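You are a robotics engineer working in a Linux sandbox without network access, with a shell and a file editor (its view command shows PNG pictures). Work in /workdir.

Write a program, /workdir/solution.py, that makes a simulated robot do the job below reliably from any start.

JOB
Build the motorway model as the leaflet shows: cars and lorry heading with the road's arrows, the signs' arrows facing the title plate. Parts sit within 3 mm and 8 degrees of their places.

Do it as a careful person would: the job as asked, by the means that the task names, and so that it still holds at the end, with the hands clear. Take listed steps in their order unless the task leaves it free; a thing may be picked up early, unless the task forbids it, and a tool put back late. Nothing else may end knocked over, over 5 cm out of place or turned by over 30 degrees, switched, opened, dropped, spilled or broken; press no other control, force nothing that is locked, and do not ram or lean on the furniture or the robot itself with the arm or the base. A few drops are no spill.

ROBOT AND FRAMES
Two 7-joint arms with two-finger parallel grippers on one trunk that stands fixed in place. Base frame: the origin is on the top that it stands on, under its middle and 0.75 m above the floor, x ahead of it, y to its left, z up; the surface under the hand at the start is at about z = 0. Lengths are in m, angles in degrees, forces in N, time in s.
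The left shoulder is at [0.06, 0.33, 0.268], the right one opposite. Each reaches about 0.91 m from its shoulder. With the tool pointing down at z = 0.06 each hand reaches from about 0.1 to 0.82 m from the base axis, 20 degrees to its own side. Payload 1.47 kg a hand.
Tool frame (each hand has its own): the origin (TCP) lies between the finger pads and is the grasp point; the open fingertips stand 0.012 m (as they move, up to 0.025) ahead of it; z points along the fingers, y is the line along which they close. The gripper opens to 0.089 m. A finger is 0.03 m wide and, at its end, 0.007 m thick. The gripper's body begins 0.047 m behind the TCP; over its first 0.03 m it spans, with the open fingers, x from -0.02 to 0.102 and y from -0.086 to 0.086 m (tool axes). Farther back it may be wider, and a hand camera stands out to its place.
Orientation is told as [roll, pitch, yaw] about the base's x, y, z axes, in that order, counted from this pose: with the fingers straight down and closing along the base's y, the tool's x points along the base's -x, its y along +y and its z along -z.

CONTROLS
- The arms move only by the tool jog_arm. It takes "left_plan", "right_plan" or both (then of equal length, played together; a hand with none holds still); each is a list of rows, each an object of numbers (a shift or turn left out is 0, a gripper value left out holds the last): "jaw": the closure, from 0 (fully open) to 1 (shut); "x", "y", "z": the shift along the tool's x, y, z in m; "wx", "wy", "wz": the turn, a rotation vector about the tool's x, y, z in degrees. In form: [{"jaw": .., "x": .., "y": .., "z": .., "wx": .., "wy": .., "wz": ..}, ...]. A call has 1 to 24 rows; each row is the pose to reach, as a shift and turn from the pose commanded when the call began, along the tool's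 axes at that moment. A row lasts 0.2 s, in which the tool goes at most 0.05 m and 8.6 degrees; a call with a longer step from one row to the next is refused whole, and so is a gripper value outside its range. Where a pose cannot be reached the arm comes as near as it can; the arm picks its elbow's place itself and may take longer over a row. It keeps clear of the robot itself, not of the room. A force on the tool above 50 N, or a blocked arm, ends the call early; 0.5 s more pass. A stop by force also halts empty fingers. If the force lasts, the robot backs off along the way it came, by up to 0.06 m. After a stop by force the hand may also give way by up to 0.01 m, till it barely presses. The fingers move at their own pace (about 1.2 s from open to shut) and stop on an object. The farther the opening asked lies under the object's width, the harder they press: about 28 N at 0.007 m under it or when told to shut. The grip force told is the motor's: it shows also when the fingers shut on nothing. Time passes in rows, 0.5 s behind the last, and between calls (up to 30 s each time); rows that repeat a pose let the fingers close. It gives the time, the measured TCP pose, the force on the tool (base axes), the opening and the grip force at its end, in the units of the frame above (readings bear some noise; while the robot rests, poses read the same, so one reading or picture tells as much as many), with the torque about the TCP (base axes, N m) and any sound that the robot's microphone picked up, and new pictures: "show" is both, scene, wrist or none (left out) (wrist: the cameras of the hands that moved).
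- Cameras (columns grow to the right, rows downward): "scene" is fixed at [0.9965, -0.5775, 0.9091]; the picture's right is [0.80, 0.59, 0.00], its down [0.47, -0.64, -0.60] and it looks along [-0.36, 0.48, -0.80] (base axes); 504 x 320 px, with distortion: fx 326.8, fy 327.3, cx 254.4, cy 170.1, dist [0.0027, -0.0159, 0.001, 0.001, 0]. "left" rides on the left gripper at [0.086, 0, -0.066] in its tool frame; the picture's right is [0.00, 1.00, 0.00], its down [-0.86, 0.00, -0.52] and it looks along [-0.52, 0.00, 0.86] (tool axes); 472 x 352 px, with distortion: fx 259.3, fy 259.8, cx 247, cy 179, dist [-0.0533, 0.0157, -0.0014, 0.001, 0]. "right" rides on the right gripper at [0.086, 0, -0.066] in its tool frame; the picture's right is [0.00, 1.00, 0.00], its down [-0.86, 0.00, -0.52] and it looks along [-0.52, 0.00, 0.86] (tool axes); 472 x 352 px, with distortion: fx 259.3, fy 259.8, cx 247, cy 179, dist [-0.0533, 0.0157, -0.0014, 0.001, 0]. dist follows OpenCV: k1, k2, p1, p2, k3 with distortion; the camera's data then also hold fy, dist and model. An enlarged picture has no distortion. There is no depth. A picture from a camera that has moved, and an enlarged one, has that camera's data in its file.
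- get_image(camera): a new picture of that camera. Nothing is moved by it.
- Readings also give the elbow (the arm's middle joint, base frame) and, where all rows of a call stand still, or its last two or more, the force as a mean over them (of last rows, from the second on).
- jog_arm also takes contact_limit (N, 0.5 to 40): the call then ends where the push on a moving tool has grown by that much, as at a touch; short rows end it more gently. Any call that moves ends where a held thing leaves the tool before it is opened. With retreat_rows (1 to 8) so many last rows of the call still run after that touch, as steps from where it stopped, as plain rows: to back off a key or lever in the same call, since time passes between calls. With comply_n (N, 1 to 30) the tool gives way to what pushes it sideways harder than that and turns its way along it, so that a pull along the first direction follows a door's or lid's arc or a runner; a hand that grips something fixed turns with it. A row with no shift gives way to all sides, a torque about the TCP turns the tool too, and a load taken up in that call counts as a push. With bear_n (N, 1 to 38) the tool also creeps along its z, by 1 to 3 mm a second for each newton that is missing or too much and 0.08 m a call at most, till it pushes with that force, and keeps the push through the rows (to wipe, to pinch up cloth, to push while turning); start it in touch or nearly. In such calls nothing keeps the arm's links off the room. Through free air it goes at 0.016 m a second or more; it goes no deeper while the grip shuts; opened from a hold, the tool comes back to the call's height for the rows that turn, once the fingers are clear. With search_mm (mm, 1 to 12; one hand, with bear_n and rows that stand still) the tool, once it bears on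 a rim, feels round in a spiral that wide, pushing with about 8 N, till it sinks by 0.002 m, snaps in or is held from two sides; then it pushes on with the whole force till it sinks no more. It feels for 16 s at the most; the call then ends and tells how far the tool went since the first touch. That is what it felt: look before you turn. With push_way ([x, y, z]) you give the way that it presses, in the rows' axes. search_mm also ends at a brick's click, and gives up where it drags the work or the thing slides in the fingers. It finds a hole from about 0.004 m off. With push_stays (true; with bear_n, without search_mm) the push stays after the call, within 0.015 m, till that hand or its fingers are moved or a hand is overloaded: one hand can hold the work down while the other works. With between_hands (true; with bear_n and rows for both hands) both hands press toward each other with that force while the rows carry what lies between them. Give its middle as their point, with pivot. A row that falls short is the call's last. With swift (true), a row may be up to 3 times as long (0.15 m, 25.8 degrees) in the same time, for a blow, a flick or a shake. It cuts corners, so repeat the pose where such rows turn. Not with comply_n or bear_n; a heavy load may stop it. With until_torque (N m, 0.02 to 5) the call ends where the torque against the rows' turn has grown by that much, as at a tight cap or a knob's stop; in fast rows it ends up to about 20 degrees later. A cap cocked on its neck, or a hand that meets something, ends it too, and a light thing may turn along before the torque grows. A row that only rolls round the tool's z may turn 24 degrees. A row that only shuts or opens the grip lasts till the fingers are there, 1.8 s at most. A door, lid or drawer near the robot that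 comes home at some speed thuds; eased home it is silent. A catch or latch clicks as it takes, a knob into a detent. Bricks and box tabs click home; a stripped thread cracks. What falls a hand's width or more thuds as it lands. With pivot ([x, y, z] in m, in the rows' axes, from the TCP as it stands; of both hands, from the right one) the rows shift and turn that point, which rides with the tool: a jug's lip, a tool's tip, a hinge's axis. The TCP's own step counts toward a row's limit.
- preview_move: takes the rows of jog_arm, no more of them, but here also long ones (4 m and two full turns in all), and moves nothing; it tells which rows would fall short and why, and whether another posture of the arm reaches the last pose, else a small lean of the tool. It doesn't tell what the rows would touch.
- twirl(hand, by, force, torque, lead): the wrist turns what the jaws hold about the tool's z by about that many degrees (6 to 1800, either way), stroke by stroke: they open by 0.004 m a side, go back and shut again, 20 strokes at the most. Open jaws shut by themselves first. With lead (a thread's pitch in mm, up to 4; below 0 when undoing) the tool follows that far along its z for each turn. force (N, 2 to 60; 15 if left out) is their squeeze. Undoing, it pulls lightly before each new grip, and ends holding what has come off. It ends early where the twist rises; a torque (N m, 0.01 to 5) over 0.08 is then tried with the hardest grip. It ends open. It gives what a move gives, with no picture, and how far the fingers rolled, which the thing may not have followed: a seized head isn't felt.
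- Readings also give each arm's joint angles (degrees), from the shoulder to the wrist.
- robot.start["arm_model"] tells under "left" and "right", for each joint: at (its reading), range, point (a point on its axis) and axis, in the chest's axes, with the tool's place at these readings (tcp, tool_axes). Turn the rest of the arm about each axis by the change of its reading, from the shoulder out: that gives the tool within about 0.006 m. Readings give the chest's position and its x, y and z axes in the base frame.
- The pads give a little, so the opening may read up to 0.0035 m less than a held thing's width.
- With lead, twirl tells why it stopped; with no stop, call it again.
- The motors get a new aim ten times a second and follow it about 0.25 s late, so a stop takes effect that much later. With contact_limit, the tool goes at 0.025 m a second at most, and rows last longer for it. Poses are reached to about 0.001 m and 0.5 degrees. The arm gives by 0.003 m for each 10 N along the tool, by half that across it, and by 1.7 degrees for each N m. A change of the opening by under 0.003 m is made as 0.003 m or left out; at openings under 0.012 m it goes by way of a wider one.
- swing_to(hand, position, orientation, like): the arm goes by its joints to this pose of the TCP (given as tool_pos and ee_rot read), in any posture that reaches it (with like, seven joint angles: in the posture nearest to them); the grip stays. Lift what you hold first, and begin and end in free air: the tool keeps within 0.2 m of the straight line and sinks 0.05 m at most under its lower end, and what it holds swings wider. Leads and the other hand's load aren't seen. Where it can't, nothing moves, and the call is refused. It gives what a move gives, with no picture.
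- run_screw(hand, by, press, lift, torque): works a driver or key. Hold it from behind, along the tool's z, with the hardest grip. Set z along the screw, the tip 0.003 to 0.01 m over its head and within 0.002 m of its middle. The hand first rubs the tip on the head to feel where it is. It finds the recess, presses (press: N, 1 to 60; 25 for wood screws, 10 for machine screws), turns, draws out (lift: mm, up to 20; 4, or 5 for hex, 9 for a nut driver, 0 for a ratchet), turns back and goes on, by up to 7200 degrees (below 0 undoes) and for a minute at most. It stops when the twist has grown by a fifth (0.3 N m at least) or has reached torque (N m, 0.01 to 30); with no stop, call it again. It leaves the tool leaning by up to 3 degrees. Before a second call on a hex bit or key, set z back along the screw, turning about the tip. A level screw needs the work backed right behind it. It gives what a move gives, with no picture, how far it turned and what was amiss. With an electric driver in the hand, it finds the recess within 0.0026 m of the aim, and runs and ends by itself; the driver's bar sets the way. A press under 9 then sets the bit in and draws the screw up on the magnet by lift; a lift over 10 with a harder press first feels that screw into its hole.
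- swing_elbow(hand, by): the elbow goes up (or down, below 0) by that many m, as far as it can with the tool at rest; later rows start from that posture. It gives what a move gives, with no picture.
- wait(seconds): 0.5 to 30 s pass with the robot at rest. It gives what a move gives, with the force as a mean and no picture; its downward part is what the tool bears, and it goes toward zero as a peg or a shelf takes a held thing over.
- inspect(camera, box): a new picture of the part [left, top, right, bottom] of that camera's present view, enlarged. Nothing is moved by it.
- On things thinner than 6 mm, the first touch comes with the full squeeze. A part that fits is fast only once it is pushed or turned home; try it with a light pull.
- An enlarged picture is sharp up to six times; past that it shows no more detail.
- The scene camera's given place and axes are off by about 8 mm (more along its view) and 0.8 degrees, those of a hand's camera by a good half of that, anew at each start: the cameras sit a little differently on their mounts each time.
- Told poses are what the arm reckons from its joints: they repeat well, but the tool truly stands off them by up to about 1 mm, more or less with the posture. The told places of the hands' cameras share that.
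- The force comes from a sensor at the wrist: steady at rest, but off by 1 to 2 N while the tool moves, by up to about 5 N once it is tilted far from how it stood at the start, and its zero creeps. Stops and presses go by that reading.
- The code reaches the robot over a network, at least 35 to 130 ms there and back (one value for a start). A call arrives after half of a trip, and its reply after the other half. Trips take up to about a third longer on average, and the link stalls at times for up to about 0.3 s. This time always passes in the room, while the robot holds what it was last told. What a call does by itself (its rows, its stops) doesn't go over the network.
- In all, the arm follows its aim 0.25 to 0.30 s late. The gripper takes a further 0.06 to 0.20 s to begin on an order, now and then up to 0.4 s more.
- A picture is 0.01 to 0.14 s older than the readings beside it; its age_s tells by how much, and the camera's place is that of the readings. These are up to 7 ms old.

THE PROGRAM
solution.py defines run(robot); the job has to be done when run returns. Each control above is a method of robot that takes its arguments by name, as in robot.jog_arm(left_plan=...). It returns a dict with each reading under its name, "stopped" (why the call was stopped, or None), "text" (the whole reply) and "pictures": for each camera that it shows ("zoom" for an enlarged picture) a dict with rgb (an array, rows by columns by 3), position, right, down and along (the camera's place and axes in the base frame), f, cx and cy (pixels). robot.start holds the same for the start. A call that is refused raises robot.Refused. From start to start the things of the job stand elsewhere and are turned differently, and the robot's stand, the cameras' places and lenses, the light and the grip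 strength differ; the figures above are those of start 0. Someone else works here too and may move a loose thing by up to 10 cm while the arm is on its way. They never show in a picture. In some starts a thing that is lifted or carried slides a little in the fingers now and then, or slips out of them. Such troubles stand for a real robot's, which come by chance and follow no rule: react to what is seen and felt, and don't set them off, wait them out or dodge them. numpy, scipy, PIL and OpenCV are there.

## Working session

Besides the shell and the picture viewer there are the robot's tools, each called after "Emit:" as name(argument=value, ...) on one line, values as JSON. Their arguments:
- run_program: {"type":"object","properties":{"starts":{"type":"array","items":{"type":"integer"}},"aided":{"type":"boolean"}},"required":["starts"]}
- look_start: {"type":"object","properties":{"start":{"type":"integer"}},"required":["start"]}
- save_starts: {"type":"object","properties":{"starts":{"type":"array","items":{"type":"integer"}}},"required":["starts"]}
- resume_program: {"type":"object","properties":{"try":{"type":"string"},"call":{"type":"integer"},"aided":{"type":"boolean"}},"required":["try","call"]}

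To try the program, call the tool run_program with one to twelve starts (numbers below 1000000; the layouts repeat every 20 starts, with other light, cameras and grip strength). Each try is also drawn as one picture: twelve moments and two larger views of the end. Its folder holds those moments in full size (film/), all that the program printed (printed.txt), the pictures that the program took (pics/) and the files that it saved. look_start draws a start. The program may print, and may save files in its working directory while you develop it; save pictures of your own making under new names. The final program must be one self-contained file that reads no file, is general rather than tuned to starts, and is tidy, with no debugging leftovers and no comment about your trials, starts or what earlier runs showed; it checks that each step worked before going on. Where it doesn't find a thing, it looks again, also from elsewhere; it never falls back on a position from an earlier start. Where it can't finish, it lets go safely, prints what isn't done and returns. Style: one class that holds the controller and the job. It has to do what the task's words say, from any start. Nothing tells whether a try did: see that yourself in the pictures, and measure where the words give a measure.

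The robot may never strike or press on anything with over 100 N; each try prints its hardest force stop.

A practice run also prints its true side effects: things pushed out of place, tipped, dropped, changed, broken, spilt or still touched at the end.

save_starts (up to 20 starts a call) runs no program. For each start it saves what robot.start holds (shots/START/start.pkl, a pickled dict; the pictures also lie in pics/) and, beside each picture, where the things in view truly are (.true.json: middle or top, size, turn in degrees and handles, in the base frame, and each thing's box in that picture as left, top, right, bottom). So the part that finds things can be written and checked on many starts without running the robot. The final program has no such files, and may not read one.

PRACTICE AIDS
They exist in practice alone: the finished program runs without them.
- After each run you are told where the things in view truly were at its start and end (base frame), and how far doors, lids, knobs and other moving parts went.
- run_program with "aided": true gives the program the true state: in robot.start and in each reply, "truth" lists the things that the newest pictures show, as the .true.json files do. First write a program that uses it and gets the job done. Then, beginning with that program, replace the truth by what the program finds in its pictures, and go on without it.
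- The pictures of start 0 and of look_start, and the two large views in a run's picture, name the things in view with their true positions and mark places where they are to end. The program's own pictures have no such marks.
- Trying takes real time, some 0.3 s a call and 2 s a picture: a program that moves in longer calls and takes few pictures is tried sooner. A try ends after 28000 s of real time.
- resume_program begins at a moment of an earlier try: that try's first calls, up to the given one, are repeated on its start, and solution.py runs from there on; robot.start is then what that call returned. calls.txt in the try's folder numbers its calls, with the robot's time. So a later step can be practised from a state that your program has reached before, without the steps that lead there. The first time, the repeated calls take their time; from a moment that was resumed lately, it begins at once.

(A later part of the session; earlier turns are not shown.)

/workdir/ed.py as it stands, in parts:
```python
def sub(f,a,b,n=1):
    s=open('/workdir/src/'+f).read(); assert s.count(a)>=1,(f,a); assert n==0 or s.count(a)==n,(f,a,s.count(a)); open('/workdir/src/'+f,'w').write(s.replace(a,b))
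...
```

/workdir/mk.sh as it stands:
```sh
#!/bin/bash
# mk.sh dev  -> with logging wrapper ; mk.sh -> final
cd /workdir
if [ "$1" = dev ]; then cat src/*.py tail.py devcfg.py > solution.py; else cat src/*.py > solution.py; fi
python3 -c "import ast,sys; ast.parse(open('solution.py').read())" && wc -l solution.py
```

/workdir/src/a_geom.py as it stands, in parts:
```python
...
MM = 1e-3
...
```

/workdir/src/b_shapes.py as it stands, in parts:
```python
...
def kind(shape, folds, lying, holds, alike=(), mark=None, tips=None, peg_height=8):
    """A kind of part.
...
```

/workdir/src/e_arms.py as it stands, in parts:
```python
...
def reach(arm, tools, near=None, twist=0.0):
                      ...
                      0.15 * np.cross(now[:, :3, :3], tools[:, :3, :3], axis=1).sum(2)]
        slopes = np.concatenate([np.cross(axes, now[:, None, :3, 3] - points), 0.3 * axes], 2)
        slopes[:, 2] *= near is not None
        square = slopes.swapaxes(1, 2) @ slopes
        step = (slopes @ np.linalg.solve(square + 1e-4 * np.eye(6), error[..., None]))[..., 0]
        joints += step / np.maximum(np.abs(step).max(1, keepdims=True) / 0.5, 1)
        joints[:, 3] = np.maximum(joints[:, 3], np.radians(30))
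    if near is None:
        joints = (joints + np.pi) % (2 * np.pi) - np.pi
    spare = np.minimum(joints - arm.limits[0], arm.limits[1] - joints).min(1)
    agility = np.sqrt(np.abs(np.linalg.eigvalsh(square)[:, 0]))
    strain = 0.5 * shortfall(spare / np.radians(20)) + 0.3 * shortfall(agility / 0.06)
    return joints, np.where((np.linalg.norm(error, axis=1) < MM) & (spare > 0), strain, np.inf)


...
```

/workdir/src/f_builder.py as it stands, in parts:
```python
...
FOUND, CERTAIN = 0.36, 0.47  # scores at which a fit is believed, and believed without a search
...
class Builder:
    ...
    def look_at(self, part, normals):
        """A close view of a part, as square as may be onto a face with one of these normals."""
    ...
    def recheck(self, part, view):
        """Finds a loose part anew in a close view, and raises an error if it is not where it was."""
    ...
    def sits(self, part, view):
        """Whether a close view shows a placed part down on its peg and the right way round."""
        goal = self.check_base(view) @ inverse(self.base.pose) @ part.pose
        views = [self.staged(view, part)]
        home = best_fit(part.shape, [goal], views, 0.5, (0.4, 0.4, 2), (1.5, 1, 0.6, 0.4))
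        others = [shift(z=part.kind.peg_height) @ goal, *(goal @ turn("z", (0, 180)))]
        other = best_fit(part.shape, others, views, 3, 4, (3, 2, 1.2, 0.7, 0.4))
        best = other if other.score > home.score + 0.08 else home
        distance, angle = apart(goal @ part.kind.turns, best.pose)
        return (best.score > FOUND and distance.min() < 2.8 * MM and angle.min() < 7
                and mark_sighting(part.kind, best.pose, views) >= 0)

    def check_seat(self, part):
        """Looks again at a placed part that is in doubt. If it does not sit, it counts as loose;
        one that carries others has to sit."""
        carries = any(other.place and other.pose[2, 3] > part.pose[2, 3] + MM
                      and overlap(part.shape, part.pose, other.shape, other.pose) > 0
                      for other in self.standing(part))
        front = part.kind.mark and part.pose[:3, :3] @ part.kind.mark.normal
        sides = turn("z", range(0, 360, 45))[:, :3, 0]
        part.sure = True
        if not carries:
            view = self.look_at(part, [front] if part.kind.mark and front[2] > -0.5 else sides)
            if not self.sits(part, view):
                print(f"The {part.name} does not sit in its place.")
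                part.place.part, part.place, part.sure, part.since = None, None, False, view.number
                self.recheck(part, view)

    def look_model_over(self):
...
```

```bash
cd /workdir && cat src/b_shapes.py && cat t_route.py
```

```text
# ---------------------------------------------------------------- the kit

# The leaflet's steps: each part's name, its place on the base (mm) and its turn there.
STEPS = [
    [("hedge", 0, y, 0, 0) for y in (96, 0, -96)],
    [("white car", -68, 35, 0, 180), ("yellow car", -68, -50, 0, 180), ("red car", 34, -45, 0, 0)],
    [("lorry", 68, 30, 0, 0)],
    [("container", 68, 16, 12, 0)],
    [("tree", x, y, 0, 0) for x, y in ((-110, -8), (-110, -98), (110, -70))],
    [("post", x, 100, 0, 0) for x in (110, -110)],
    [("beam", 0, 100, 64, 0)],
    [("blue sign", -66, 100, 82, 0), ("green sign", 0, 100, 82, 0), ("orange sign", 66, 100, 82, 0)],
    [("lamp", 0, y, 0, 0) for y in (48, -48)],
]
SIDES = ((1, "+x"), (-1, "-x"))


def car(colour):
    cabin = [(s * 7.7, y, z) for s in (1, -1)
             for y, z in ((9.65, 10.8), (-20.3, 10.8), (3.2, 16), (-18.25, 16))]
    return build([block(colour, 18, 44, (0, 10.8), 1.4), solid("dark", cabin),
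                  block(colour, 16.3, (-18.25, 3.2), (16, 17), 0.3)],
                 [patch("dark", side, s * 9.1, disc(y, 3.75, 3.75), -1)
                  for s, side in SIDES for y in (13.5, -13.5)])


def lorry():
    windows = [patch("dark", side, s * 12.3, oblong(38.6, 26.9, 9.5, 8), -1) for s, side in SIDES]
    return build([block("dark", 24, 92, (0, 12)), block("red", 24.2, (23, 46), (12, 36), 2.5),
                  peg("dark", 0, -14, 12, 6, 16, 8)],
                 windows + [patch("dark", "+y", 46.2, oblong(0, 27.3, 21, 9), -1)])


def tree():
    crown = [(17.2 * np.cos(a), 39.8 + 17 * np.sin(a)) for a in np.radians(np.arange(-75, 76, 30))]
    return build([lathe("brown", [(9.6, 0), (9.6, 8), (8.8, 9.6), (3.6, 14)]),
                  rod("brown", (0, 0, 12), (0, 0, 28), 3), lathe("green", crown, 12)], slack=1.2)


def post():
    return build([block("grey", 22, 22, (0, 13), 1), block("grey", 12, 12, (11, 64), 1),
                  peg("grey", 0, 0, 64, 6, 6, 11, 1.2, 2)])


def beam():
    nodes = [(x, 17 if k % 2 else 1.4) for k, x in enumerate(np.linspace(-118.5, 118.5, 17))]
    braces = [patch("grey", side, s * 8, nodes[k:k + 2], RIDGE)
              for s, side in ((1, "+y"), (-1, "-y")) for k in range(16)]
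    rails = [patch("grey", "+z", 18, [(-118, y), (118, y)], RIDGE) for y in (7.2, -7.2)]
    holes = [patch("dark", side, z, oblong(x, 0, 6.7, 6.7), -1)
             for side, z in (("+z", 18), ("-z", 0)) for x in (110, -110)]
    pegs = [peg("grey", x, 0, 18, 14.2, 6.2, 8) for x in (-66, 0, 66)]
    return build([block("grey", 238, 16.1, (0, 18))] + pegs, braces + rails + holes, 2, 3, 1.0)


def sign(colour):
    return build([block("grey", 28, 15, (0, 12), 0.4), block(colour, 50, 3, (12, 42.3), 0.4)])


def lamp():
    arms = [rod("grey", (0, 0, 76), (x, 0, 88), 1.25) for x in (20, -20)]
    heads = [block("grey", x, 4.1, (87.5, 90), 0.8) for x in ((19.4, 29), (-29, -19.4))]
    return build([block("grey", 15, 15, (0, 14.7), 0.4), rod("grey", (0, 0, 13), (0, 0, 77), 1.8)]
                 + arms + heads, grain=2)


def base_pegs():
    return [lathe("grey", [(3, 0), (3, 5), (1.6, 8)], 12, (x, y)) if name == "tree" else
            peg("grey", x, y, 0, *((7, 7) if name in ("post", "lamp") else (6, 16)), 8)
            for step in STEPS for name, x, y, z, _ in step if z == 0]


def model_base(pegs):
    """The origin is the middle of its top; the title plate is on the side towards -y."""
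    arrow = [(-2, -13.1), (2, -13.1), (2, 1.8), (6.8, 1.8), (0, 15.6), (-6.8, 1.8), (-2, 1.8)]
    marks = [patch("road", "+z", 0, oblong(x, 0, 77, 260), HIDDEN) for x in (49.5, -49.5)]
    for s in (1, -1):
        marks += [patch("white", "+z", 0, [(s * x, -128), (s * x, 128)], RIDGE) for x in (14, 86)]
        marks += [patch("white", "+z", 0, [(s * 50, y - 7), (s * 50, y + 7)], RIDGE)
                  for y in range(121, -120, -34)]
        marks += [patch("white", "+z", 0, [(s * x + u, y + s * v) for u, v in arrow], 1)
                  for x, y in ((32, 100), (32, -100), (68, 105), (68, -105))]
    return build([block("grass", 260, 260, (-16, 0))] + pegs, marks, 2, 8)


def work_mat():
    return build([block("mat", 320, 880, (-6, 0))], (), 8, 20)


def leaflet():
    """The origin is the middle of the board's lower edge; y runs up its face."""
    lines = [[(x, 7), (x, 272)] for x in (-203, -102, 0, 102, 203)]
    lines += [[(-203, y), (203, y)] for y in (7, 95, 184, 272)]
    return build([block("white", 420, (0, 302), (-4, 0))],
                 [patch("dark", "+z", 0, line, -RIDGE) for line in lines]
                 + [patch("road", "+z", 0, oblong(152.5, 45, 69, 70), -1)], 6, 15)


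def kind(shape, folds, lying, holds, alike=(), mark=None, tips=None, peg_height=8):
    """A kind of part.

    folds: how many ways round it fits its place (12 for a round one).
    lying: the turns by which it may lie, besides standing.
    holds: for each pair of faces to grip, the axis across them, their distance, their extents
        along the other two axes, and a cost.
    alike: turns that leave its outline much the same.
    mark: a face, its level and a line across what tells the turns apart: a socket or an arrow.
    tips: the axis about which it falls upright by itself when it is let go leaning."""
    about = frame(shape.middle)
    turns = turn("z", np.arange(folds) * 360 / folds)
    rests = [resting(shape, turn(*way)) for way in [("z", 0), *lying]]
    alike = [about @ turn(*way) @ inverse(about) for way in [("z", 0), *alike]]
    return Record(
        shape=shape, folds=folds, turns=turns, holds=holds, rests=rests, alike=alike,
        ups=np.array([(rest @ way)[2, :3] for rest in rests for way in [*turns, *alike]]),
        sweeps=[360 // folds * (folds < 12)] + [360] * len(lying),
        leans=[resting(shape, turn(tips, angle)) for angle in (25, -25) if tips],
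        mark=mark and patch("dark", *mark), peg_height=peg_height * MM, grips=None)


def laid(kind, pose, level):
    """The nearest pose in which a part rests on a floor at this level."""
    up = pose[:3, :3] @ kind.ups[np.argmax(kind.ups @ pose[2, :3])]
    righting = Rotation.from_rotvec(unit(np.cross(up, UP)) * np.arccos(min(up[2], 1)))
    x, y, _ = middle_of(kind.shape, pose)
    return shift(x, y, level) @ resting(kind.shape, frame(axes=righting.as_matrix()) @ pose)


def kit():
    sides = [("y", 90), ("y", -90), ("y", 180)]
    socket = ("-z", 0, [(0, -21), (0, 21)])
    kinds = {
        "hedge": kind(build([block("green", 16, 56, (0, 16), 2)]), 2, sides[::2],
                      [("x", 16, (-20, 20), (2, 14), 0), ("y", 56, (-6, 6), (2, 14), 2.5)],
                      sides, socket, "y"),
        "lorry": kind(lorry(), 1, sides[:2] + [("x", 160)],
                      [("x", 24, (-20, 30), (0, 12), 0), ("x", 24, (25, 44), (12, 34), 0),
                       ("z", 36, (-10, 10), (25, 44), 1)], tips="y"),
        "container": kind(build([block("azure", 23.1, 61, (0, 25.9))]), 2, sides[::2] + [("x", 90)],
                          [("x", 23, (-20, 20), (0, 26), 0), ("y", 61, (-11, 11), (0, 26), 1.5)],
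                          sides, socket, "y"),
        "tree": kind(tree(), 12, [("y", 78)], [("x", 34, (-4, 4), (36, 44), 0)]),
        "post": kind(post(), 4, [("y", 96)],
                     [("x", 12, (-5, 5), (16, 62), 0), ("z", 75, (-2, 2), (-2, 2), 2)]),
        "beam": kind(beam(), 2, [("x", 90)],
                     [("y", 15.4, (-45, 45), (0, 18), 0), ("z", 18, (12, 54), (-7, 7), 2)],
                     tips="x", peg_height=11),
        "lamp": kind(lamp(), 2, [("x", 93)],
                     [("y", 3.6, (-1, 1), (48, 86), 0), ("x", 3.6, (-1, 1), (20, 70), 1),
                      ("x", 15, (-7, 7), (0, 14), 1)]),
    }
    for colour in ("white", "yellow", "red"):
        kinds[colour + " car"] = kind(
            car(colour), 1, sides,
            [("x", 18, (-18, 18), (1.4, 9.4), 0), ("y", 44, (-7, 7), (1.4, 9.4), 2.5)],
            [("z", 180), ("y", 180), ("x", 180)], tips="y")
    for name, colour in (("blue", "blue"), ("green", "teal"), ("orange", "orange")):
        kinds[name + " sign"] = kind(
            sign(colour), 1, [("x", 101)],
            [("y", 3, (-20, 20), (15, 42), 0), ("x", 50, (-1, 1), (13, 42), 1.5)],
            [("z", 180)], ("-y", -1.5, [(-20, 28), (20, 28)]))
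    return kinds
from dev import *
from fake import Fake
import dev
rng=np.random.default_rng(0)
for k in map(int,sys.argv[1].split(',')):
    r=Fake(k); b=Builder(r); b.base.pose,b.mat.pose,b.leaflet.pose,b.lowest=r.base,r.mat,r.leaf,OVER_PARTS
    for p in b.parts:
        q=next(q for q in r.parts if q.name==p.name and not hasattr(q,'u')); q.u=1; p.pose=q.pose
    bad=0; n=0; costs=[]
    for a in b.arms:
        a.opening=.04
        N=3000; P=carry(b.mat.pose,np.c_[rng.uniform(-.22,.2,N),rng.uniform(-.46,.46,N),rng.uniform(.06,.12,N)])
        T=frame(P)@turn('z',rng.uniform(0,360,N))@turn('y',rng.uniform(0,55,N))@turn('z',rng.choice([0,180],N)+rng.normal(0,15,N))@DOWN
        c,J=b.hardship(a,T,gripper(.04),.008,None,0.02); ok=np.flatnonzero(c<6); tw=ok[np.abs(J[ok,2])>.1]
        print(k,a.name,'ok',len(ok),'twisted',len(tw),np.unique(np.degrees(J[tw,2]).round(),return_counts=True))
        for i,j in zip(np.r_[rng.choice(ok,15),rng.choice(tw if len(tw) else ok,15)],rng.choice(ok,30)):
            a.pose,a.joints=T[i],J[i]; rt=b.route(a,T[j],J[j]); n+=1; costs.append(rt.cost)
            if not rt.cost<30: bad+=1; print('   cost %.0f'%rt.cost,np.degrees(J[i]).round(),np.degrees(J[j]).round())
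    print('layout',k,'bad',bad,'of',n,np.percentile(costs,[50,90]).round(1))
```

```bash
cd /workdir && cat > t1.py <<'EOF'
from ed import *
sub('src/e_arms.py','''        joints = (joints + np.pi) % (2 * np.pi) - np.pi
''','''        joints[:, 1:] = (joints[:, 1:] + np.pi) % (2 * np.pi) - np.pi
''',1)
sub('src/f_builder.py','''        return (best.score > FOUND and distance.min() < 2.8 * MM and angle.min() < 7
''','''        return (best.score > FOUND - 0.06 and distance.min() < 2.8 * MM and angle.min() < 7
''',1)
sub('src/f_builder.py','''        if not carries:
            view = self.look_at(part, [front] if part.kind.mark and front[2] > -0.5 else sides)
            if not self.sits(part, view):
                print(f"The {part.name} does not sit in its place.")
                part.place.part, part.place, part.sure, part.since = None, None, False, view.number
                self.recheck(part, view)
''','''        normals = [front] if part.kind.mark and front[2] > -0.5 else sides
        if not (carries or any(self.sits(part, self.look_at(part, normals)) for _ in range(2))):
            print(f"The {part.name} does not sit in its place.")
            part.place.part, part.place, part.sure, part.since = None, None, False, self.pictures - 2
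            self.recheck(part, self.views[-1])
''',1)
EOF
cat ed.py; python3 t1.py && ./mk.sh dev && (python3 t_route.py 15,2 > o1.txt 2>&1 & python3 t_route.py 19,16 > o2.txt 2>&1; wait; cat o1.txt o2.txt)
```

```text
def sub(f,a,b,n=1):
    s=open('/workdir/src/'+f).read(); assert s.count(a)>=1,(f,a); assert n==0 or s.count(a)==n,(f,a,s.count(a)); open('/workdir/src/'+f,'w').write(s.replace(a,b))
def between(f,a,b,new):
    s=open('/workdir/src/'+f).read(); assert s.count(a)==1,(a,s.count(a)); i=s.index(a); j=s.index(b,i); open('/workdir/src/'+f,'w').write(s[:i]+new+s[j:])
Traceback (most recent call last):
  File "/workdir/t1.py", line 2, in <module>
    sub('src/e_arms.py','''        joints = (joints + np.pi) % (2 * np.pi) - np.pi
    ~~~^^^^^^^^^^^^^^^^^^^^^^^^^^^^^^^^^^^^^^^^^^^^^^^^^^^^^^^^^^^^^^^^^^^^^^^^^^^
    ''','''        joints[:, 1:] = (joints[:, 1:] + np.pi) % (2 * np.pi) - np.pi
    ^^^^^^^^^^^^^^^^^^^^^^^^^^^^^^^^^^^^^^^^^^^^^^^^^^^^^^^^^^^^^^^^^^^^^^^^^^^^
    ''',1)
    ^^^^^^
  File "/workdir/ed.py", line 2, in sub
    s=open('/workdir/src/'+f).read(); assert s.count(a)>=1,(f,a); assert n==0 or s.count(a)==n,(f,a,s.count(a)); open('/workdir/src/'+f,'w').write(s.replace(a,b))
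      ~~~~^^^^^^^^^^^^^^^^^^^
FileNotFoundError: [Errno 2] No such file or directory: '/workdir/src/src/e_arms.py'
```

```bash
cd /workdir && cat fake.py && cat tail.py && cat devcfg.py && cat dev.py
```

```text
from dev import *
import dev
from truth import things
from mont import load
import copy
COL={k:np.array(v[0],float) for k,v in PAINTS.items()}; COL['mat']=np.array([105.,88,68]); COL['table']=np.array([165.,175,188]); COL['white']=np.array([175.,185,190])
_build=dev.build
def keep(solids,marks=(),*a,**k):
    r=_build(solids,marks,*a,**k); r.solids=list(solids); r.marks=list(marks); return r
dev.build=keep
DIRS=unit(np.array([d for d in product((-1,0,1),repeat=3) if any(d)],float))
def faces(shape):
    if not hasattr(shape,'faces'):
        shape.faces=[]
        for b in shape.solids:
            P=b.corners if b.rounding==0 else (b.corners[:,None]+b.rounding*DIRS).reshape(-1,3)
            h=ConvexHull(P); shape.faces.append((P[h.simplices],h.equations[:,:3],b.colour))
    return shape.faces
def render(items,cam,f,c,size,rng):
    S=2; im=np.zeros((size[1]*S,size[0]*S,3),np.uint8)+110; back=inverse(cam); L=unit(np.array([.3,.4,1]))
    def poly(P,col):
        if (P[:,2]<.01).all(): return
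        if (P[:,2]<.01).any():
            Q=[]
            for a,b in zip(P,np.roll(P,-1,0)):
                if a[2]>=.01: Q.append(a)
                if (a[2]>=.01)!=(b[2]>=.01): Q.append(a+(b-a)*(.01-a[2])/(b[2]-a[2]))
            P=np.array(Q)
        u=(P[:,:2]/P[:,2:]*f+c+.5)*S-.5
        if (u.max(0)<0).any() or (u.min(0)>np.array(size)*S).any(): return
        cen=u.mean(0); u=u-.35*np.sign(u-cen)*(np.abs(u-cen)>.5)
        cv2.fillPoly(im,[np.round(np.clip(u,-1e5,1e5)*16).astype(np.int32)],[float(x) for x in col],cv2.LINE_8,4)
    todo=[]
    for shape,pose,layer in items:
        T=back@pose; d0=np.linalg.norm(middle_of(shape,T))
        for k,(tri,n,col) in enumerate(faces(shape)):
            lay=layer if layer>=9 or k==0 else 9
            todo.append((lay,-np.linalg.norm(carry(T,tri.reshape(-1,3).mean(0)[None])) if lay==9 and layer<9 else -d0,carry(pose,tri.reshape(-1,3))[:,2].mean(),len(todo),shape,T,pose,k))
    for lay,_,_,_,shape,T,pose,k in sorted(todo,key=lambda t:t[:4]):
        tri,n,col=shape.faces[k]; P=carry(T,tri.reshape(-1,3)).reshape(-1,3,3); nn=n@T[:3,:3].T
        sh=.72+.38*(n@pose[:3,:3].T@L)
        for j in np.flatnonzero((nn*P[:,0]).sum(1)<0): poly(P[j],COL[col]*sh[j])
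        for m in shape.marks:
            if not inside(shape.planes[k],m.corners.mean(0)[None],.6*MM)[0]: continue
            C=m.corners
            if len(C)==2: a=np.cross(unit(C[1]-C[0]),m.normal)*.9*MM; C=np.array([C[0]+a,C[1]+a,C[1]-a,C[0]-a])
            Q=carry(T,C)
            if (T[:3,:3]@m.normal)@Q[0]<0: poly(Q,COL[m.colour]*(.72+.38*(pose[:3,:3]@m.normal@L))*(1.3 if m.colour=='grey' else 1))
    im=cv2.resize(im,size,interpolation=cv2.INTER_AREA).astype(np.float32)
    return np.clip(cv2.GaussianBlur(im,(0,0),.5)+rng.normal(0,1.5,im.shape),0,255).astype(np.uint8)
class Refused(Exception): pass
class Fake:
    Refused=Refused
    def __init__(s,k,trouble=0,seed=0):
        s.rng=rng=np.random.default_rng(k+100*seed); s.trouble=trouble; st=load(k); s.K=dev.kit(); s.t=0; s.npic=0; s.ncall=0; s.events=[]
        T=things(k); B=[t for t in T if t['name']=='base'][0]
        sy=-.3 if k in(4,8,14,15,17,18) else {6:-.05,7:.05,13:-.05,19:-.05}.get(k,0); sx=-.05*(k==19)
        s.base=shift(*B['centre'][:2],.022)@turn('z',B['yaw']); s.mat=shift(.522+sx,sy,.006)
        s.sh=dict(base=dev.model_base(dev.base_pegs()),mat=dev.work_mat(),leaf=dev.leaflet(),table=keep([block('table',900,2400,(-30,0))],(),50,100),pegs=keep(dev.base_pegs()))
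        s.leaf=shift(0,0,.002)@pickle.load(open('/workdir/leaves.pkl','rb'))[k]; s.table=shift(.27+sx,0,0)
        s.rack=np.array([[(.05+sx,-.75+sy,0),(.275+sx,-.45+sy,.16)],[(.05+sx,-.75+sy,0),(.25+sx,-.55+sy,.28)],[(.48+sx,-.74+sy,0),(.62+sx,-.6+sy,.04)]])
        s.parts=[]
        for t in T:
            if t['name'] not in s.K: continue
            kd=s.K[t['name']]; c=np.array(t['centre'])
            R=turn('z',t['yaw'])@(kd.rests[1] if t['tilt']>60 else np.eye(4))
            if 1<t['tilt']<60:
                d=c[:2]-s.mat[:2,3]; ax=np.argmax(np.abs(d)-[.16,.44]); R=turn('yx'[ax],t['tilt']*np.sign(d[ax])*(1,-1)[ax])@R
            P=frame(c-middle_of(kd.shape,R))@R
            if not 1<t['tilt']<60: P[2,3]+=s.floor(c[None])[0]-carry(P,kd.shape.corners)[:,2].min()
            s.parts.append(Record(name=t['name'],kind=kd,shape=kd.shape,pose=P,home=None))
        for n in ['beam','blue sign','green sign','orange sign']+['lamp']*(2-sum(p.name=='lamp' for p in s.parts)):
            kd=s.K[n]
            while True:
                c=np.array([rng.uniform(.39,.47 if n=='beam' else .66)+sx,rng.uniform(-.42,-.17)+sy,.006]); P=frame(c)@turn('z',rng.uniform(0,360))
                if s.free(kd.shape,P,.025): break
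            s.parts.append(Record(name=n,kind=kd,shape=kd.shape,pose=P,home=None))
        for n,kd in s.K.items():
            if 'sign' in n: kd.shape.marks.append(patch('white','-y',-1.5,oblong(0,27,4,18)))
            elif kd.mark or 'car' in n: kd.shape.marks.append(patch('dark','-z',0,oblong(0,0,6.7,16.7)))
        s.places=[Record(name=n,pose=shift(x*MM,y*MM,z*MM)@turn('z',a)) for step in STEPS for n,x,y,z,a in step]
        s.arms={h:arm_model(st,h) for h in HANDS}
        for a in s.arms.values():
            a.q=a.zero.copy(); a.pose=a.tool.copy(); a.w=.089; a.lens=nudged(np.eye(4),np.r_[rng.normal(0,.003,3),rng.normal(0,.005,3)]); a.load=None
        s.st=st; s.start=dict(st,**s.reply(None)); s.start['pictures']=dict(st['pictures'],scene=s.pic('scene'))
    def free(s,shape,P,gap,but=None):
        c=carry(P,shape.cloud)
        return all(box_gap(carry(inverse(q),c),b).min()>gap for q,b in [(p.pose,p.shape.box) for p in s.parts if p is not but]+[(s.base,s.sh['base'].box),(s.leaf,LEAFLET_BULK),(np.eye(4),s.rack)])
    def floor(s,P):
        h=np.zeros(len(P))
        for T,half,z in((s.mat,(.16,.44),.006),(s.base,(.13,.13),.022)): h[(np.abs(carry(inverse(T),P)[:,:2])<half).all(1)]=z
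        return h
    def reply(s,stopped):
        r=dict(stopped=stopped,t=s.t,text='',pictures={}); s.ncall+=1
        for h,a in s.arms.items():
            r.update({h+'_tool_pos':a.pose[:3,3].round(4).tolist(),h+'_ee_rot':Rotation.from_matrix((a.pose@DOWN)[:3,:3]).as_euler('xyz',degrees=True).round(1).tolist(),h+'_joint angles':np.degrees(a.q).round(1).tolist(),h+'_grip_width':a.w,h+'_ft_force':[0,0,0],h+'_moment':[0,0,0],h+'_gripper_force':0})
        return r
    def pic(s,h,box=None):
        p=s.st['pictures'][h]; size=p['rgb'].shape[1::-1]; f=p['f']; c=np.array([p['cx'],p['cy']]); s.npic+=1
        if box: z=size[0]/(box[2]-box[0]); f*=z; c=(c-box[:2])*z
        told=camera_pose(p) if h=='scene' else s.arms[h].pose@s.arms[h].mount
        cam=told@(s.arms[h].lens if h!='scene' else nudged(np.eye(4),np.array([.005,-.005,.008,.008,-.008,.004])))
        it=[(s.sh['table'],s.table,0),(s.sh['mat'],s.mat,1),(s.sh['base'],s.base,2),(s.sh['leaf'],s.leaf,3)]+[(q.shape,q.pose,11 if h!='scene' and q is s.arms[h].load else 9) for q in s.parts]
        if h!='scene':
            w=s.arms[h].w/MM; tip=fingertip(w*MM)/MM
            it.append((keep([block('dark',30,sorted((k*w/2,k*(w/2+8))),(tip-50,tip)) for k in(1,-1)],(),30,50),s.arms[h].pose,10))
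        return dict(rgb=render(it,cam,f,c,size,s.rng),f=f,cx=c[0],cy=c[1],position=told[:3,3],right=told[:3,0],down=told[:3,1],along=told[:3,2])
    def get_image(s,camera): return dict(pictures={camera:s.pic(camera)})
    def inspect(s,camera,box): return dict(pictures={'zoom':s.pic(camera,box)})
    def wait(s,seconds): s.t+=seconds; return s.reply(None)
    def note(s,txt):
        if txt not in s.events[-3:]: s.events.append(txt); print('   !!',txt)
    def seat_of(s,p):
        for pl in s.places:
            if pl.name!=p.name: continue
            for G in s.base@pl.pose@p.kind.turns:
                o=offset(G,p.pose)
                if np.linalg.norm(o[:2])<.012 and o[2]<.02 and np.linalg.norm(o[3:])<.3:
                    e=np.linalg.norm((carry(p.pose,p.shape.box[0]*[.9,.9,0])-carry(G,p.shape.box[0]*[.9,.9,0]))[:,:2],axis=1).max() if p.name=='beam' else np.linalg.norm(o[:2])
                    return G,o[2],e,pl
        return None
    def step(s,a,q,pose,guard):
        a.q,a.pose=q,pose
        if a.load: a.load.pose=pose@a.held
        if np.abs(q[2])>1.7: s.flips=getattr(s,'flips',0)+1
        B=gripper(a.w); back=inverse(pose); pts=carry(pose,lattice(B))
        for p in s.parts:
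            if p is not a.load and np.linalg.norm(p.pose[:3,3]-pose[:3,3])<.35:
                if gripper_gap(carry(back@p.pose,p.shape.cloud),B).min()==0: s.note('gripper hits '+p.name)
                if a.load and not s.seat_of(a.load) and overlap(a.load.shape,a.load.pose,p.shape,p.pose)>0: s.note('load hits '+p.name)
        if (pts[:,2]<s.floor(pts)).any(): s.note('gripper hits floor')
        if box_gap(carry(inverse(s.leaf),pts),LEAFLET_BULK).min()==0 : s.note('hits leaflet')
        if box_gap(carry(inverse(s.leaf),links(a,q[None])[0]),s.sh['leaf'].box).min()<.048: g=box_gap(carry(inverse(s.leaf),links(a,q[None])[0]),s.sh['leaf'].box); s.note(a.name+' link hits leaflet ball %d gap %.0f'%(g.argmin(),g.min()*200//1*5))
        if box_gap(pts,s.rack).min()==0: s.note('hits rack/cloth %s'%pts[box_gap(pts,s.rack).argmin()].round(2))
        if a.load and guard:
            st=s.seat_of(a.load); c=carry(a.load.pose,a.load.shape.corners)
            if st: return st[1]<(0 if st[2]<.0006 else .005 if st[2]<.0016 else a.load.kind.peg_height)
            return (c[:,2]<s.floor(c)).any()
    def settle(s,p,rest=None):
        if rest is None:
            R=[r@t for r in p.kind.rests for t in p.kind.turns]+([r@t for r in p.kind.rests for t in p.kind.alike] if p.kind.mark else [])
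            rest=max(R,key=lambda r:r[2,:3]@p.pose[2,:3]); up=Rotation.align_vectors([UP],[p.pose[:3,:3]@rest[2,:3]])[0].as_matrix(); rest=frame(axes=up@p.pose[:3,:3])
        m=middle_of(p.shape,p.pose); p.pose=shift(m[0],m[1],s.floor(m[None])[0])@resting(p.shape,rest)
    def disturb(s,a):
        r=s.rng
        if s.trouble and a.load and r.random()<.05*s.trouble:
            d=shift(r.normal(0,.003),0,abs(r.normal(0,.003)))@turn('y',r.normal(0,6)); a.held=d@a.held; a.load.pose=a.pose@a.held; print('   ~~ slide',pp(d))
        if s.trouble and a.load and r.random()<.03*s.trouble:
            p=a.load; a.load=None; a.w=0; P=p.pose
            while True:
                p.pose=shift(*r.normal(0,.06,2))@P; s.settle(p,turn('z',r.uniform(0,360))@p.kind.rests[r.integers(len(p.kind.rests))])
                if s.free(p.shape,p.pose,.005,p) and p.pose[0,3]<.7: break
            print('   ~~ dropped',p.name,pp(p.pose)); return 'the held thing left the tool'
        L=[p for p in s.parts if p.home is None and all(p is not b.load for b in s.arms.values())]
        if s.trouble and L and not a.load and r.random()<.04*s.trouble:
            p=min(L,key=lambda p:np.linalg.norm(p.pose[:2,3]-a.pose[:2,3])); P=p.pose
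            for _ in range(50):
                p.pose=shift(*r.uniform(-.07,.07,2))@P; s.settle(p)
                if s.free(p.shape,p.pose,.015,p) and p.pose[0,3]<.7: print('   ~~ moved',p.name,pp(p.pose)); break
            else: p.pose=P
    def swing_to(s,hand,position,orientation,like):
        a=s.arms[hand]; T=frame(position,Rotation.from_euler('xyz',orientation,degrees=True).as_matrix())@DOWN
        q,c=reach(a,T[None],np.radians(like)); 
        if not np.isfinite(c[0]): raise Refused('no')
        n=int(np.abs(q[0]-a.q).max()/.08)+2; s.t+=.8+np.degrees(np.abs(q[0]-a.q).max())/50; Q=np.linspace(a.q,q[0],n)
        for qq,P in zip(Q,forward(a,Q)[0]): s.step(a,qq,P,False)
        a.pose=T; return s.reply(s.disturb(a))
    def jog_arm(s,left_plan=None,right_plan=None,contact_limit=None,bear_n=None,search_mm=None,push_way=None,**kw):
        a=s.arms['left' if left_plan else 'right']; rows=left_plan or right_plan; assert 1<=len(rows)<=24; T0=a.pose; s.t+=.5+.2*len(rows); prev=T0
        if bear_n:
            st=s.seat_of(a.load) if a.load else None
            if st and st[2]<(.0016 if not search_mm else .005):
                if search_mm: print('   search needed, off by %.1f'%(st[2]*1e3)); s.t+=5
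                print('   pressed, off by %.1f'%(st[2]*1e3))
                a.pose=shift(*(st[0][:3,3]-a.load.pose[:3,3]))@a.pose; a.load.pose=st[0]; a.held=inverse(a.pose)@st[0]; a.q=reach(a,a.pose[None],a.q)[0][0]
            else: print('   press missed',st and st[1:3])
            return s.reply(None)
        for r in rows:
            T=nudged(T0,np.array([r.get(k,0) for k in('x','y','z','wx','wy','wz')])*np.repeat([1,np.pi/180],3)); d,an=apart(prev,T); assert d<=.05 and an<=8.6,(d,an)
            if contact_limit: s.t+=max(d/.025-.2,0)
            if d+an>1e-6:
                S=in_steps(prev,[T],.0005 if contact_limit and a.load else .01); Q,c=reach(a,S,a.q)
                if not np.isfinite(c).all(): s.note('jog falls short'); return s.reply(None)
                for q,P in zip(Q,S):
                    if s.step(a,q,P,contact_limit): return s.reply('touch')
                if a.load: a.load.home=None
            prev=T
            if 'jaw' in r:
                w=.089*(1-r['jaw']); s.t+=1
                if w>a.w and a.load:
                    st=s.seat_of(a.load)
                    if st and st[1]<.004 and st[2]<.0016: a.load.pose=st[0]; a.load.home=st[3]
                    else: s.settle(a.load)
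                    a.load=None
                if w<a.w:
                    for p in s.parts:
                        c=carry(inverse(a.pose)@p.pose,p.shape.skin); c=c[(np.abs(c[:,0])<.015)&(np.abs(c[:,1])<a.w/2)&(c[:,2]<fingertip(a.w))&(c[:,2]>-.03)]
                        if len(c) and r['jaw']==1:
                            Ra=(inverse(a.pose)@p.pose)[:3,:3]; y=Ra[:,np.argmax(np.abs(Ra[1]))]; y=y*np.sign(y[1])
                            fix=frame(axes=Rotation.align_vectors([[0,1,0]],[y])[0].as_matrix()) if p.name!='tree' else np.eye(4); fix=frame(c.mean(0))@fix@frame(-c.mean(0)); c=carry(fix,c)
                            a.held=shift(y=-(c[:,1].max()+c[:,1].min())/2)@fix@inverse(a.pose)@p.pose; w=np.ptp(c[:,1])-.001; a.load=p; p.pose=a.pose@a.held; break
                a.w=max(w,0)
        return s.reply(None)
if __name__=='__main__':
    tr=float(sys.argv[2]) if len(sys.argv)>2 else 0; seed=int(sys.argv[3]) if len(sys.argv)>3 else 0
    for k in map(int,sys.argv[1].split(',')):
        r=Fake(k,tr,seed); t=time.time(); exec(open('/workdir/tail.py').read().split('#--run')[0],dev.__dict__)
        b=dev.Logged(r); b.run()
        print('== layout',k,'home',sum(p.home is not None for p in r.parts),'robot t %.0f cpu %.0f pics %d calls %d'%(r.t,time.time()-t,r.npic,r.ncall),r.events,'flipped steps',getattr(r,'flips',0))


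import time, pickle, os, sys
def _pp(T): return '(%.1f %.1f %.1f | %.1f %.1f %.1f)'%(*(T[:3,3]*1e3),*Rotation.from_matrix(T[:3,:3]).as_euler('xyz',degrees=True))
def _st(o): return '(%.1f %.1f %.1f | %.1f %.1f %.1f)'%(*(o[:3]*1e3),*np.degrees(o[3:]))
_best=best_fit; _last=[]
def best_fit(*a,**k):
    r=_best(*a,**k); _last.append(r); del _last[:-40]; return r
class Logged(Builder):
    save=False
    def read(s,reply):
        s.t=reply['t']; s.reply=reply; return super().read(reply)
    def calibrate(s,view,found):
        super().calibrate(view,found); print(' cal',view.arm.name,'sup %.2f'%found.support,_pp(s.base.pose),_pp(view.arm.lens))
    def find_leaflet(s):
        super().find_leaflet(); print(' leaf %.2f'%_last[-1].score,_pp(s.leaflet.pose),'mat',_pp(s.mat.pose))
    def find(s,parts,views):
        t=time.time(); super().find(parts,views)
        print(' find %d views %.0fs:'%(len(views),time.time()-t),', '.join(p.name+(' -' if p.pose is None else ' %d,%d,%d/%d'%(*(middle_of(p.shape,p.pose)[:2]*1e3),heading(p.pose),np.degrees(np.arccos(min(p.pose[2,2],1))))) for p in parts))
    def identify(s,part):
        n=s.pictures; super().identify(part); print(' ident',part.name,s.pictures-n,'looks',_pp(part.pose))
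    def plan(s,place):
        t=time.time(); m=super().plan(place)
        if not m.arm: return m
        tilt=lambda T:np.degrees(np.arccos(min(-T[2,2],1)))
        print('t%d p%d plan %s %s cost %.1f w%d tilt %d>%d %s %.1fs'%(s.t,s.pictures,m.part.name,m.arm.name,m.cost,m.width*1e3,tilt(m.part.pose@m.grip) if m.part.pose is not None else -1,tilt(m.goal@m.grip),'' if m.place else 'STAGE '+_pp(m.goal),time.time()-t)); return m
    def recheck(s,part,view):
        P=part.pose
        try: super().recheck(part,view)
        finally: print(' recheck p%d %.2f'%(view.number,s.refined.score),'-' if part.pose is None else _st(offset(P,part.pose)))
    def check_load(s,arm,view):
        H=arm.held
        try: super().check_load(arm,view)
        finally: print(' load w%.1f firm %.2f slid %.2f'%(arm.opening*1e3,_last[-2].score,_last[-1].score),_st(offset(H,arm.held)))
    def check_base(s,view):
        B=s.base.pose
        try: return super().check_base(view)
        finally: print(' base sup %.2f'%_last[-1].support,_st(offset(B,_last[-1].pose)))
    def sits(s,part,view):
        ok=super().sits(part,view); h,o=_last[-2:]; g=_last[-3].pose@inverse(s.base.pose)@part.pose
        print(' sits',part.name,ok,'home %.2f'%h.score,_st(offset(g,h.pose)),'other %.2f'%o.score,_st(offset(g,o.pose))); return ok
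    def lower(s,arm,tool,height):
        z=super().lower(arm,tool,height); print(' lowered %.1f'%(z*1e3),np.round((arm.pose[:2,3]-tool[:2,3])*1e3,1)); s.tool=tool; return z
    def let_go(s,arm):
        print(' let go',np.round((arm.pose[:3,3]-s.tool[:3,3])*1e3,1)); return super().let_go(arm)
    def fit_mat(s,shifts):
        super().fit_mat(shifts); print(' mat %.2f'%_last[-1].score,_pp(s.mat.pose),'leaf',_pp(s.leaflet.pose))
    def attempt(s,step,*a):
        def traced(*a):
            try: step(*a)
            except ValueError: import traceback; traceback.print_exc(file=sys.stdout); raise
        return super().attempt(traced,*a)
    def refine(s,part,guess,views):
        r=super().refine(part,guess,views); s.refined=r; return r
    def review(s,view,but=None):
        before=[p for p in s.standing() if p.place and p.sure]; super().review(view,but)
        for p in before:
            if not p.sure: print(' doubt',p.name,'in view',view.number)
_ways=open_ways
def open_ways(kind,fits,views):
    if len(fits)>1: print('  ways',' '.join('%.2f/up%d/m%.2f'%(f.score,round(f.pose[2,2]),mark_sighting(kind,f.pose,views)) for f in fits),[v.number for v in views])
    return _ways(kind,fits,views)
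#--run
import re, traceback
class Spy:
    def __init__(s,robot):
        s.r=robot; s.start=robot.start; s.Refused=robot.Refused; s.n=0; s.f=open('dev_calls.txt','w'); s.b=None; s.truth={}; s.t0=time.time(); s.np=0
        os.makedirs('dev',exist_ok=True); pickle.dump(robot.start,open('dev/start.pkl','wb'))
    def __getattr__(s,name):
        def call(**k):
            s.n+=1; t=time.time(); a={q:v for q,v in k.items() if not q.endswith('_plan')}; h=k.get('hand') or k.get('camera')
            for q in HANDS:
                if q+'_plan' in k: h=q; a['rows']=len(k[q+'_plan']); a['last']={x:round(y,4) for x,y in k[q+'_plan'][-1].items()}
            for q in ('position','orientation','like','push_way','box'):
                if q in a: a[q]=np.round(a[q],3).tolist()
            try: r=getattr(s.r,name)(**k)
            except s.Refused as e:
                print(s.n,name,a,'REFUSED',e,file=s.f,flush=True); print('  refused',name,e); raise
            h=h if h in HANDS else getattr(s,'h','left'); s.h=h
            if 't' not in r: print('%d r%.0f+%.1f'%(s.n,t-s.t0,time.time()-t),name,h,'picture',s.b and s.b.pictures,file=s.f,flush=True)
            else: print('%d t%.1f r%.0f+%.1f'%(s.n,r['t'],t-s.t0,time.time()-t),name,h,a,'->',r[h+'_tool_pos'],r[h+'_ee_rot'],'F',r[h+'_ft_force'],'M',r[h+'_moment'],'w',r[h+'_grip_width'],r[h+'_gripper_force'],'q',r[h+'_joint angles'],'STOP' if r['stopped'] else '',r['stopped'] or '',file=s.f,flush=True)
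            extra=[l for l in r.get('text','').split('\n') if not re.match(r'(left_|right_|t:|chest|left joints allow|right joints allow|$)',l)]
            if name not in('get_image','inspect') and extra: print('     TEXT',' | '.join(extra)[:700],file=s.f,flush=True)
            if r.get('stopped') or 'bear_n' in k: print('  #%d'%s.n,name,{q:v for q,v in a.items() if q in('bear_n','search_mm','contact_limit')},'z %.1f'%(r[h+'_tool_pos'][2]*1e3),'F',r[h+'_ft_force'],'stop:',r['stopped'])
            if r.get('pictures') and s.b:
                b=s.b; key,p=next(iter(r['pictures'].items()))
                pickle.dump(dict(call=s.n,cam=h,pic=dict(p,rgb=cv2.imencode('.png',p['rgb'])[1]),truth=r.get('truth'),base=b.base.pose,mat=b.mat.pose,leaflet=b.leaflet.pose,
                    arms={a.name:dict(lens=a.lens,mount=a.mount,pose=a.pose,opening=a.opening,load=next((i for i,q in enumerate(b.parts) if q is a.load),None),held=getattr(a,'held',None)) for a in b.arms},
                    parts=[(q.name,q.pose,bool(q.place)) for q in b.parts]),open('dev/%03d.pkl'%b.pictures,'wb'))
            return r
        return call
class Real(Logged):
    setbacks=0
    def extra(s,name,r):
        p=next(iter(r['pictures'].values())); s.robot.n+=1; print(s.robot.n,'extra',name,file=s.robot.f,flush=True)
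        pickle.dump(dict(p,rgb=cv2.imencode('.png',p['rgb'])[1]),open('dev/%s%03d.pkl'%(name,s.pictures-1),'wb'))
    def check_load(s,arm,view):
        if EXTRA:
            p=s.robot.start['pictures']['scene']; c=carry(inverse(camera_pose(p)),middle_of(arm.load.shape,arm.pose@arm.held)[None])[0]
            u=np.clip(c[:2]/c[2]*p['f']+[p['cx'],p['cy']],[43,28],[460,291])
            s.extra('s',s.robot.r.inspect(camera='scene',box=np.r_[u-[42,27],u+[42,27]].tolist()))
        super().check_load(arm,view)
    def pick(s,move):
        super().pick(move)
        if EXTRA: s.extra('g',s.robot.r.get_image(camera=move.arm.name))
    def attempt(s,step,*a):
        ok=super().attempt(step,*a); s.setbacks+=not ok
        if not getattr(s,'ending',0) and (s.setbacks>MAX_SETBACKS or time.time()-s.robot.t0>MAX_REAL): s.ending=1; raise RuntimeError('dev limit')
        return ok
    def work_on(s,place):
        print('-- call %d real %d'%(s.robot.n,time.time()-s.robot.t0)); super().work_on(place)
def run(robot):
    spy=Spy(robot); b=spy.b=Real(spy); k=int(re.search(r'start(\d+)',os.getcwd()).group(1))
    if k in ONLY: b.places=[p for i,p in enumerate(b.places) if i in ONLY[k]]
    b.run(); print('END t %.0f real %.0f pictures %d setbacks %d'%(b.t,time.time()-spy.t0,b.pictures,b.setbacks))
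MAX_SETBACKS=14; MAX_REAL=4000; EXTRA=0
ONLY={}
import sys,glob,pickle,time
for _f in sorted(glob.glob('/workdir/src/*.py')): exec(compile(open(_f).read(),_f,'exec'))
from mont import show
from geo import logs,lab,ortho,tri,onz
np.set_printoptions(precision=3,suppress=True,linewidth=170)
def overlay(view,items,gain=1.3,scale=1):
    im=np.clip(view.rgb*gain,0,255).astype(np.uint8)
    if scale!=1: im=cv2.resize(im,None,fx=scale,fy=scale,interpolation=cv2.INTER_CUBIC)
    for it in items:
        l=outline(it[0],it[1],view)
        for p in l.pixels: cv2.circle(im,tuple((((p+.5)*scale-.5)*16).astype(int)),10,(255,0,255),-1,cv2.LINE_AA,4)
    return im
def shapefit(fn,P,free,poses,obs,vtrust,ptrust=None,spreads=(2,1,.6,.4,.3,.25),quiet=False,pprior=3.0):
    """obs: list of [instance, view, correction(6)] ; returns P, poses"""
    P=dict(P); P0=dict(P); n=len(free); keys=list(poses); pose0=dict(poses); poses=dict(poses)
    for sp in spreads:
        S=fn(P); D=[]
        for k in free:
            Q=dict(P); Q[k]+=0.003; S2=fn(Q)
            j=cKDTree(np.c_[S2.points,S2.out*2e-4]).query(np.c_[S.points,S.out*2e-4])[1]
            d=(S2.points[j]-S.points)/0.003; d[np.linalg.norm(d,axis=1)>0.012]=0
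            D.append((d,(S2.rounding[j]-S.rounding)/0.003))
        N=n+6*len(keys)+6*len(obs); H=np.zeros((N,N)); g=np.zeros(N); sup=[]
        for m,(key,v,c) in enumerate(obs):
            T=nudged(poses[key],c); l=outline(S,T,v)
            if len(l.index)==0: sup.append(0); continue
            sc=max(sp*MM*np.median(l.gain),.9); gap,w=match(v,l,S.brighter[l.index],sc)
            sup.append(np.mean(w*np.exp(-.5*(gap/sc)**2)))
            w=w/(1+(gap/(.8*sc))**2)**2/sc**2
            J=np.zeros((len(gap),N))
            for a,(d,dr) in enumerate(D):
                J[:,a]=(l.slope[:,:3]*d[l.index]).sum(1)+dr[l.index]*l.gain
            a=n+6*keys.index(key); J[:,a:a+6]=l.slope; b=n+6*len(keys)+6*m; J[:,b:b+6]=l.slope
            H+=J.T@(J*w[:,None]); g+=J.T@(w*gap)
            H[b:b+6,b:b+6]+=vtrust; g[b:b+6]-=vtrust@c
        for m in range(len(obs)):
            b=n+6*len(keys)+6*m; H[b:b+6,b:b+6]+=np.eye(6)
        for a,k in enumerate(free): H[a,a]+=pprior**-2; g[a]+=(P0[k]-P[k])*pprior**-2
        for m,k in enumerate(keys):
            a=n+6*m; W=(ptrust or {}).get(k,np.linalg.inv(doubt(5,5))); H[a:a+6,a:a+6]+=W; g[a:a+6]+=W@offset(poses[k],pose0[k])
        C=np.linalg.inv(H); x=C@g
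        for a,k in enumerate(free): P[k]+=x[a]
        for m,k in enumerate(keys): poses[k]=nudged(poses[k],x[n+6*m:n+6*m+6])
        for m,o in enumerate(obs): o[2]=o[2]+x[n+6*len(keys)+6*m:][:6]
    if not quiet: print(', '.join('%s=%.2f(%.2f)'%(k,P[k],C[a,a]**.5) for a,k in enumerate(free))); print('support',np.array(sup))
    return P,poses
def pp(T): return '%s rot %s'%(T[:3,3]*1e3,Rotation.from_matrix(T[:3,:3]).as_euler('xyz',degrees=True))
_L=None
def calview(k,i):
    global _L
    _L=_L or logs(); e=_L[k][i]; v=develop(e['pic']); C=pickle.load(open('/workdir/cal.pkl','rb')).get((k,e['cam']),np.eye(4)); v.told=v.pose; v.pose=v.told@C
    v.pic=dict(e['pic'],position=v.pose[:3,3],right=v.pose[:3,0],down=v.pose[:3,1],along=v.pose[:3,2]); return v
_K=None
def KIT():
    global _K
    _K=_K or kit(); return _K
def rec(run,n):
    """view n of a dev run with the state at that time"""
    d=pickle.load(open(f'/workdir/runs/{run}/dev/{n:03d}.pkl','rb')); p=dict(d['pic'],rgb=cv2.imdecode(d['pic']['rgb'],1)); v=develop(p); a=d['arms'][d['cam']]
    v.tool=a['pose']; v.told=v.tool@a['mount']; v.pose=v.told@a['lens']; v.blockers=[(fingers(round(a['opening']/MM)),v.tool)]; v.d=d; v.a=a; v.raw=p['rgb']; v.number=n
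    v.things=[(KIT()[q[0]].shape,q[1],q[0]) for q in d['parts'] if q[1] is not None]
    v.load=None if a['load'] is None else (KIT()[d['parts'][a['load']][0]].shape,v.tool@a['held'],d['parts'][a['load']][0])
    return v
def state(run,upto,at=None,keep=True):
    """a Builder with the views 1..upto of a run and the state believed at picture `at`"""
    r=Record(start=pickle.load(open(f'/workdir/runs/{run}/dev/start.pkl','rb')),Refused=KeyError); b=Builder(r)
    d=pickle.load(open(f'/workdir/runs/{run}/dev/{at or upto:03d}.pkl','rb')); b.base.pose,b.mat.pose,b.leaflet.pose=d['base'],d['mat'],d['leaflet']; b.lowest=OVER_PARTS
    A={a.name:a for a in b.arms}
    for a in b.arms: a.lens=d['arms'][a.name]['lens']
    for n in range(max(1,upto-35),upto+1):
        v=rec(run,n); v.arm=A[v.d['cam']]; v.pose=v.told@v.arm.lens
        if v.load: v.blockers.append(v.load[:2])
        b.views.append(v)
    b.pictures=upto+1
    if keep:
        for p,q in zip(b.parts,d['parts']): p.pose=q[1]
    return b
def crop(v,S,P,s=3,pad=12,raw=False,size=None):
    u=project(v,carry(inverse(v.pose)@P,S.corners))[0]; lo=np.maximum(u.min(0)-pad,0).astype(int); hi=np.minimum(u.max(0)+pad,v.rgb.shape[1::-1]).astype(int)
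    im=overlay(v,[] if raw else [(S,P)],1.4,s); return im[lo[1]*s:hi[1]*s,lo[0]*s:hi[0]*s]
```

```bash
cd /workdir && sed -i "s#'src/#'#g" t1.py && python3 t1.py && ./mk.sh dev && (python3 t_route.py 15,2 > o1.txt 2>&1 & python3 t_route.py 19,16 > o2.txt 2>&1; wait; cat o1.txt o2.txt)
```

```text
2169 solution.py
15 left ok 885 twisted 1 (array([-25.]), array([1]))
15 right ok 2052 twisted 336 (array([-155., -125.,  -50.,  -25.]), array([ 79,   5,  20, 232]))
layout 15 bad 0 of 60 [1.1 2. ]
2 left ok 1631 twisted 308 (array([-155., -125.,  -50.,  -25.]), array([ 47,  14,  26, 221]))
   cost 243 [ 136.   23. -155.  171.  128.   21.   44.] [   7.   -1.  -25.  154.  101.   44. -149.]
   cost 857 [ 52. -52. -50. 168. -62.  61. -92.] [  8. -24.   0. 171. -54.  42. -62.]
2 right ok 1646 twisted 29 (array([-155., -125.,  -50.,  -25.]), array([ 2,  3,  8, 16]))
layout 2 bad 2 of 60 [1.3 3.6]
19 left ok 1566 twisted 22 (array([-125.,  -50.,  -25.]), array([ 1,  1, 20]))
19 right ok 1575 twisted 712 (array([-155., -125.,  -50.,  -25.]), array([119,  31, 170, 392]))
layout 19 bad 0 of 60 [1.3 2.7]
16 left ok 1686 twisted 132 (array([-155., -125.,  -50.,  -25.]), array([23,  3, 12, 94]))
   cost 108 [ 18. -30. -25. 171. -76.  50. 102.] [ 59.  38.   0.  98.  40.  24. -66.]
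   cost 1996 [  -6.   21.  -25.  120.   64.   61. -154.] [ -17.  -24.    0.  175.  -48.   20. -103.]
16 right ok 1650 twisted 35 (array([-155., -125.,  -50.,  -25.]), array([ 2,  5,  9, 19]))
layout 16 bad 2 of 60 [1.3 4.1]
```

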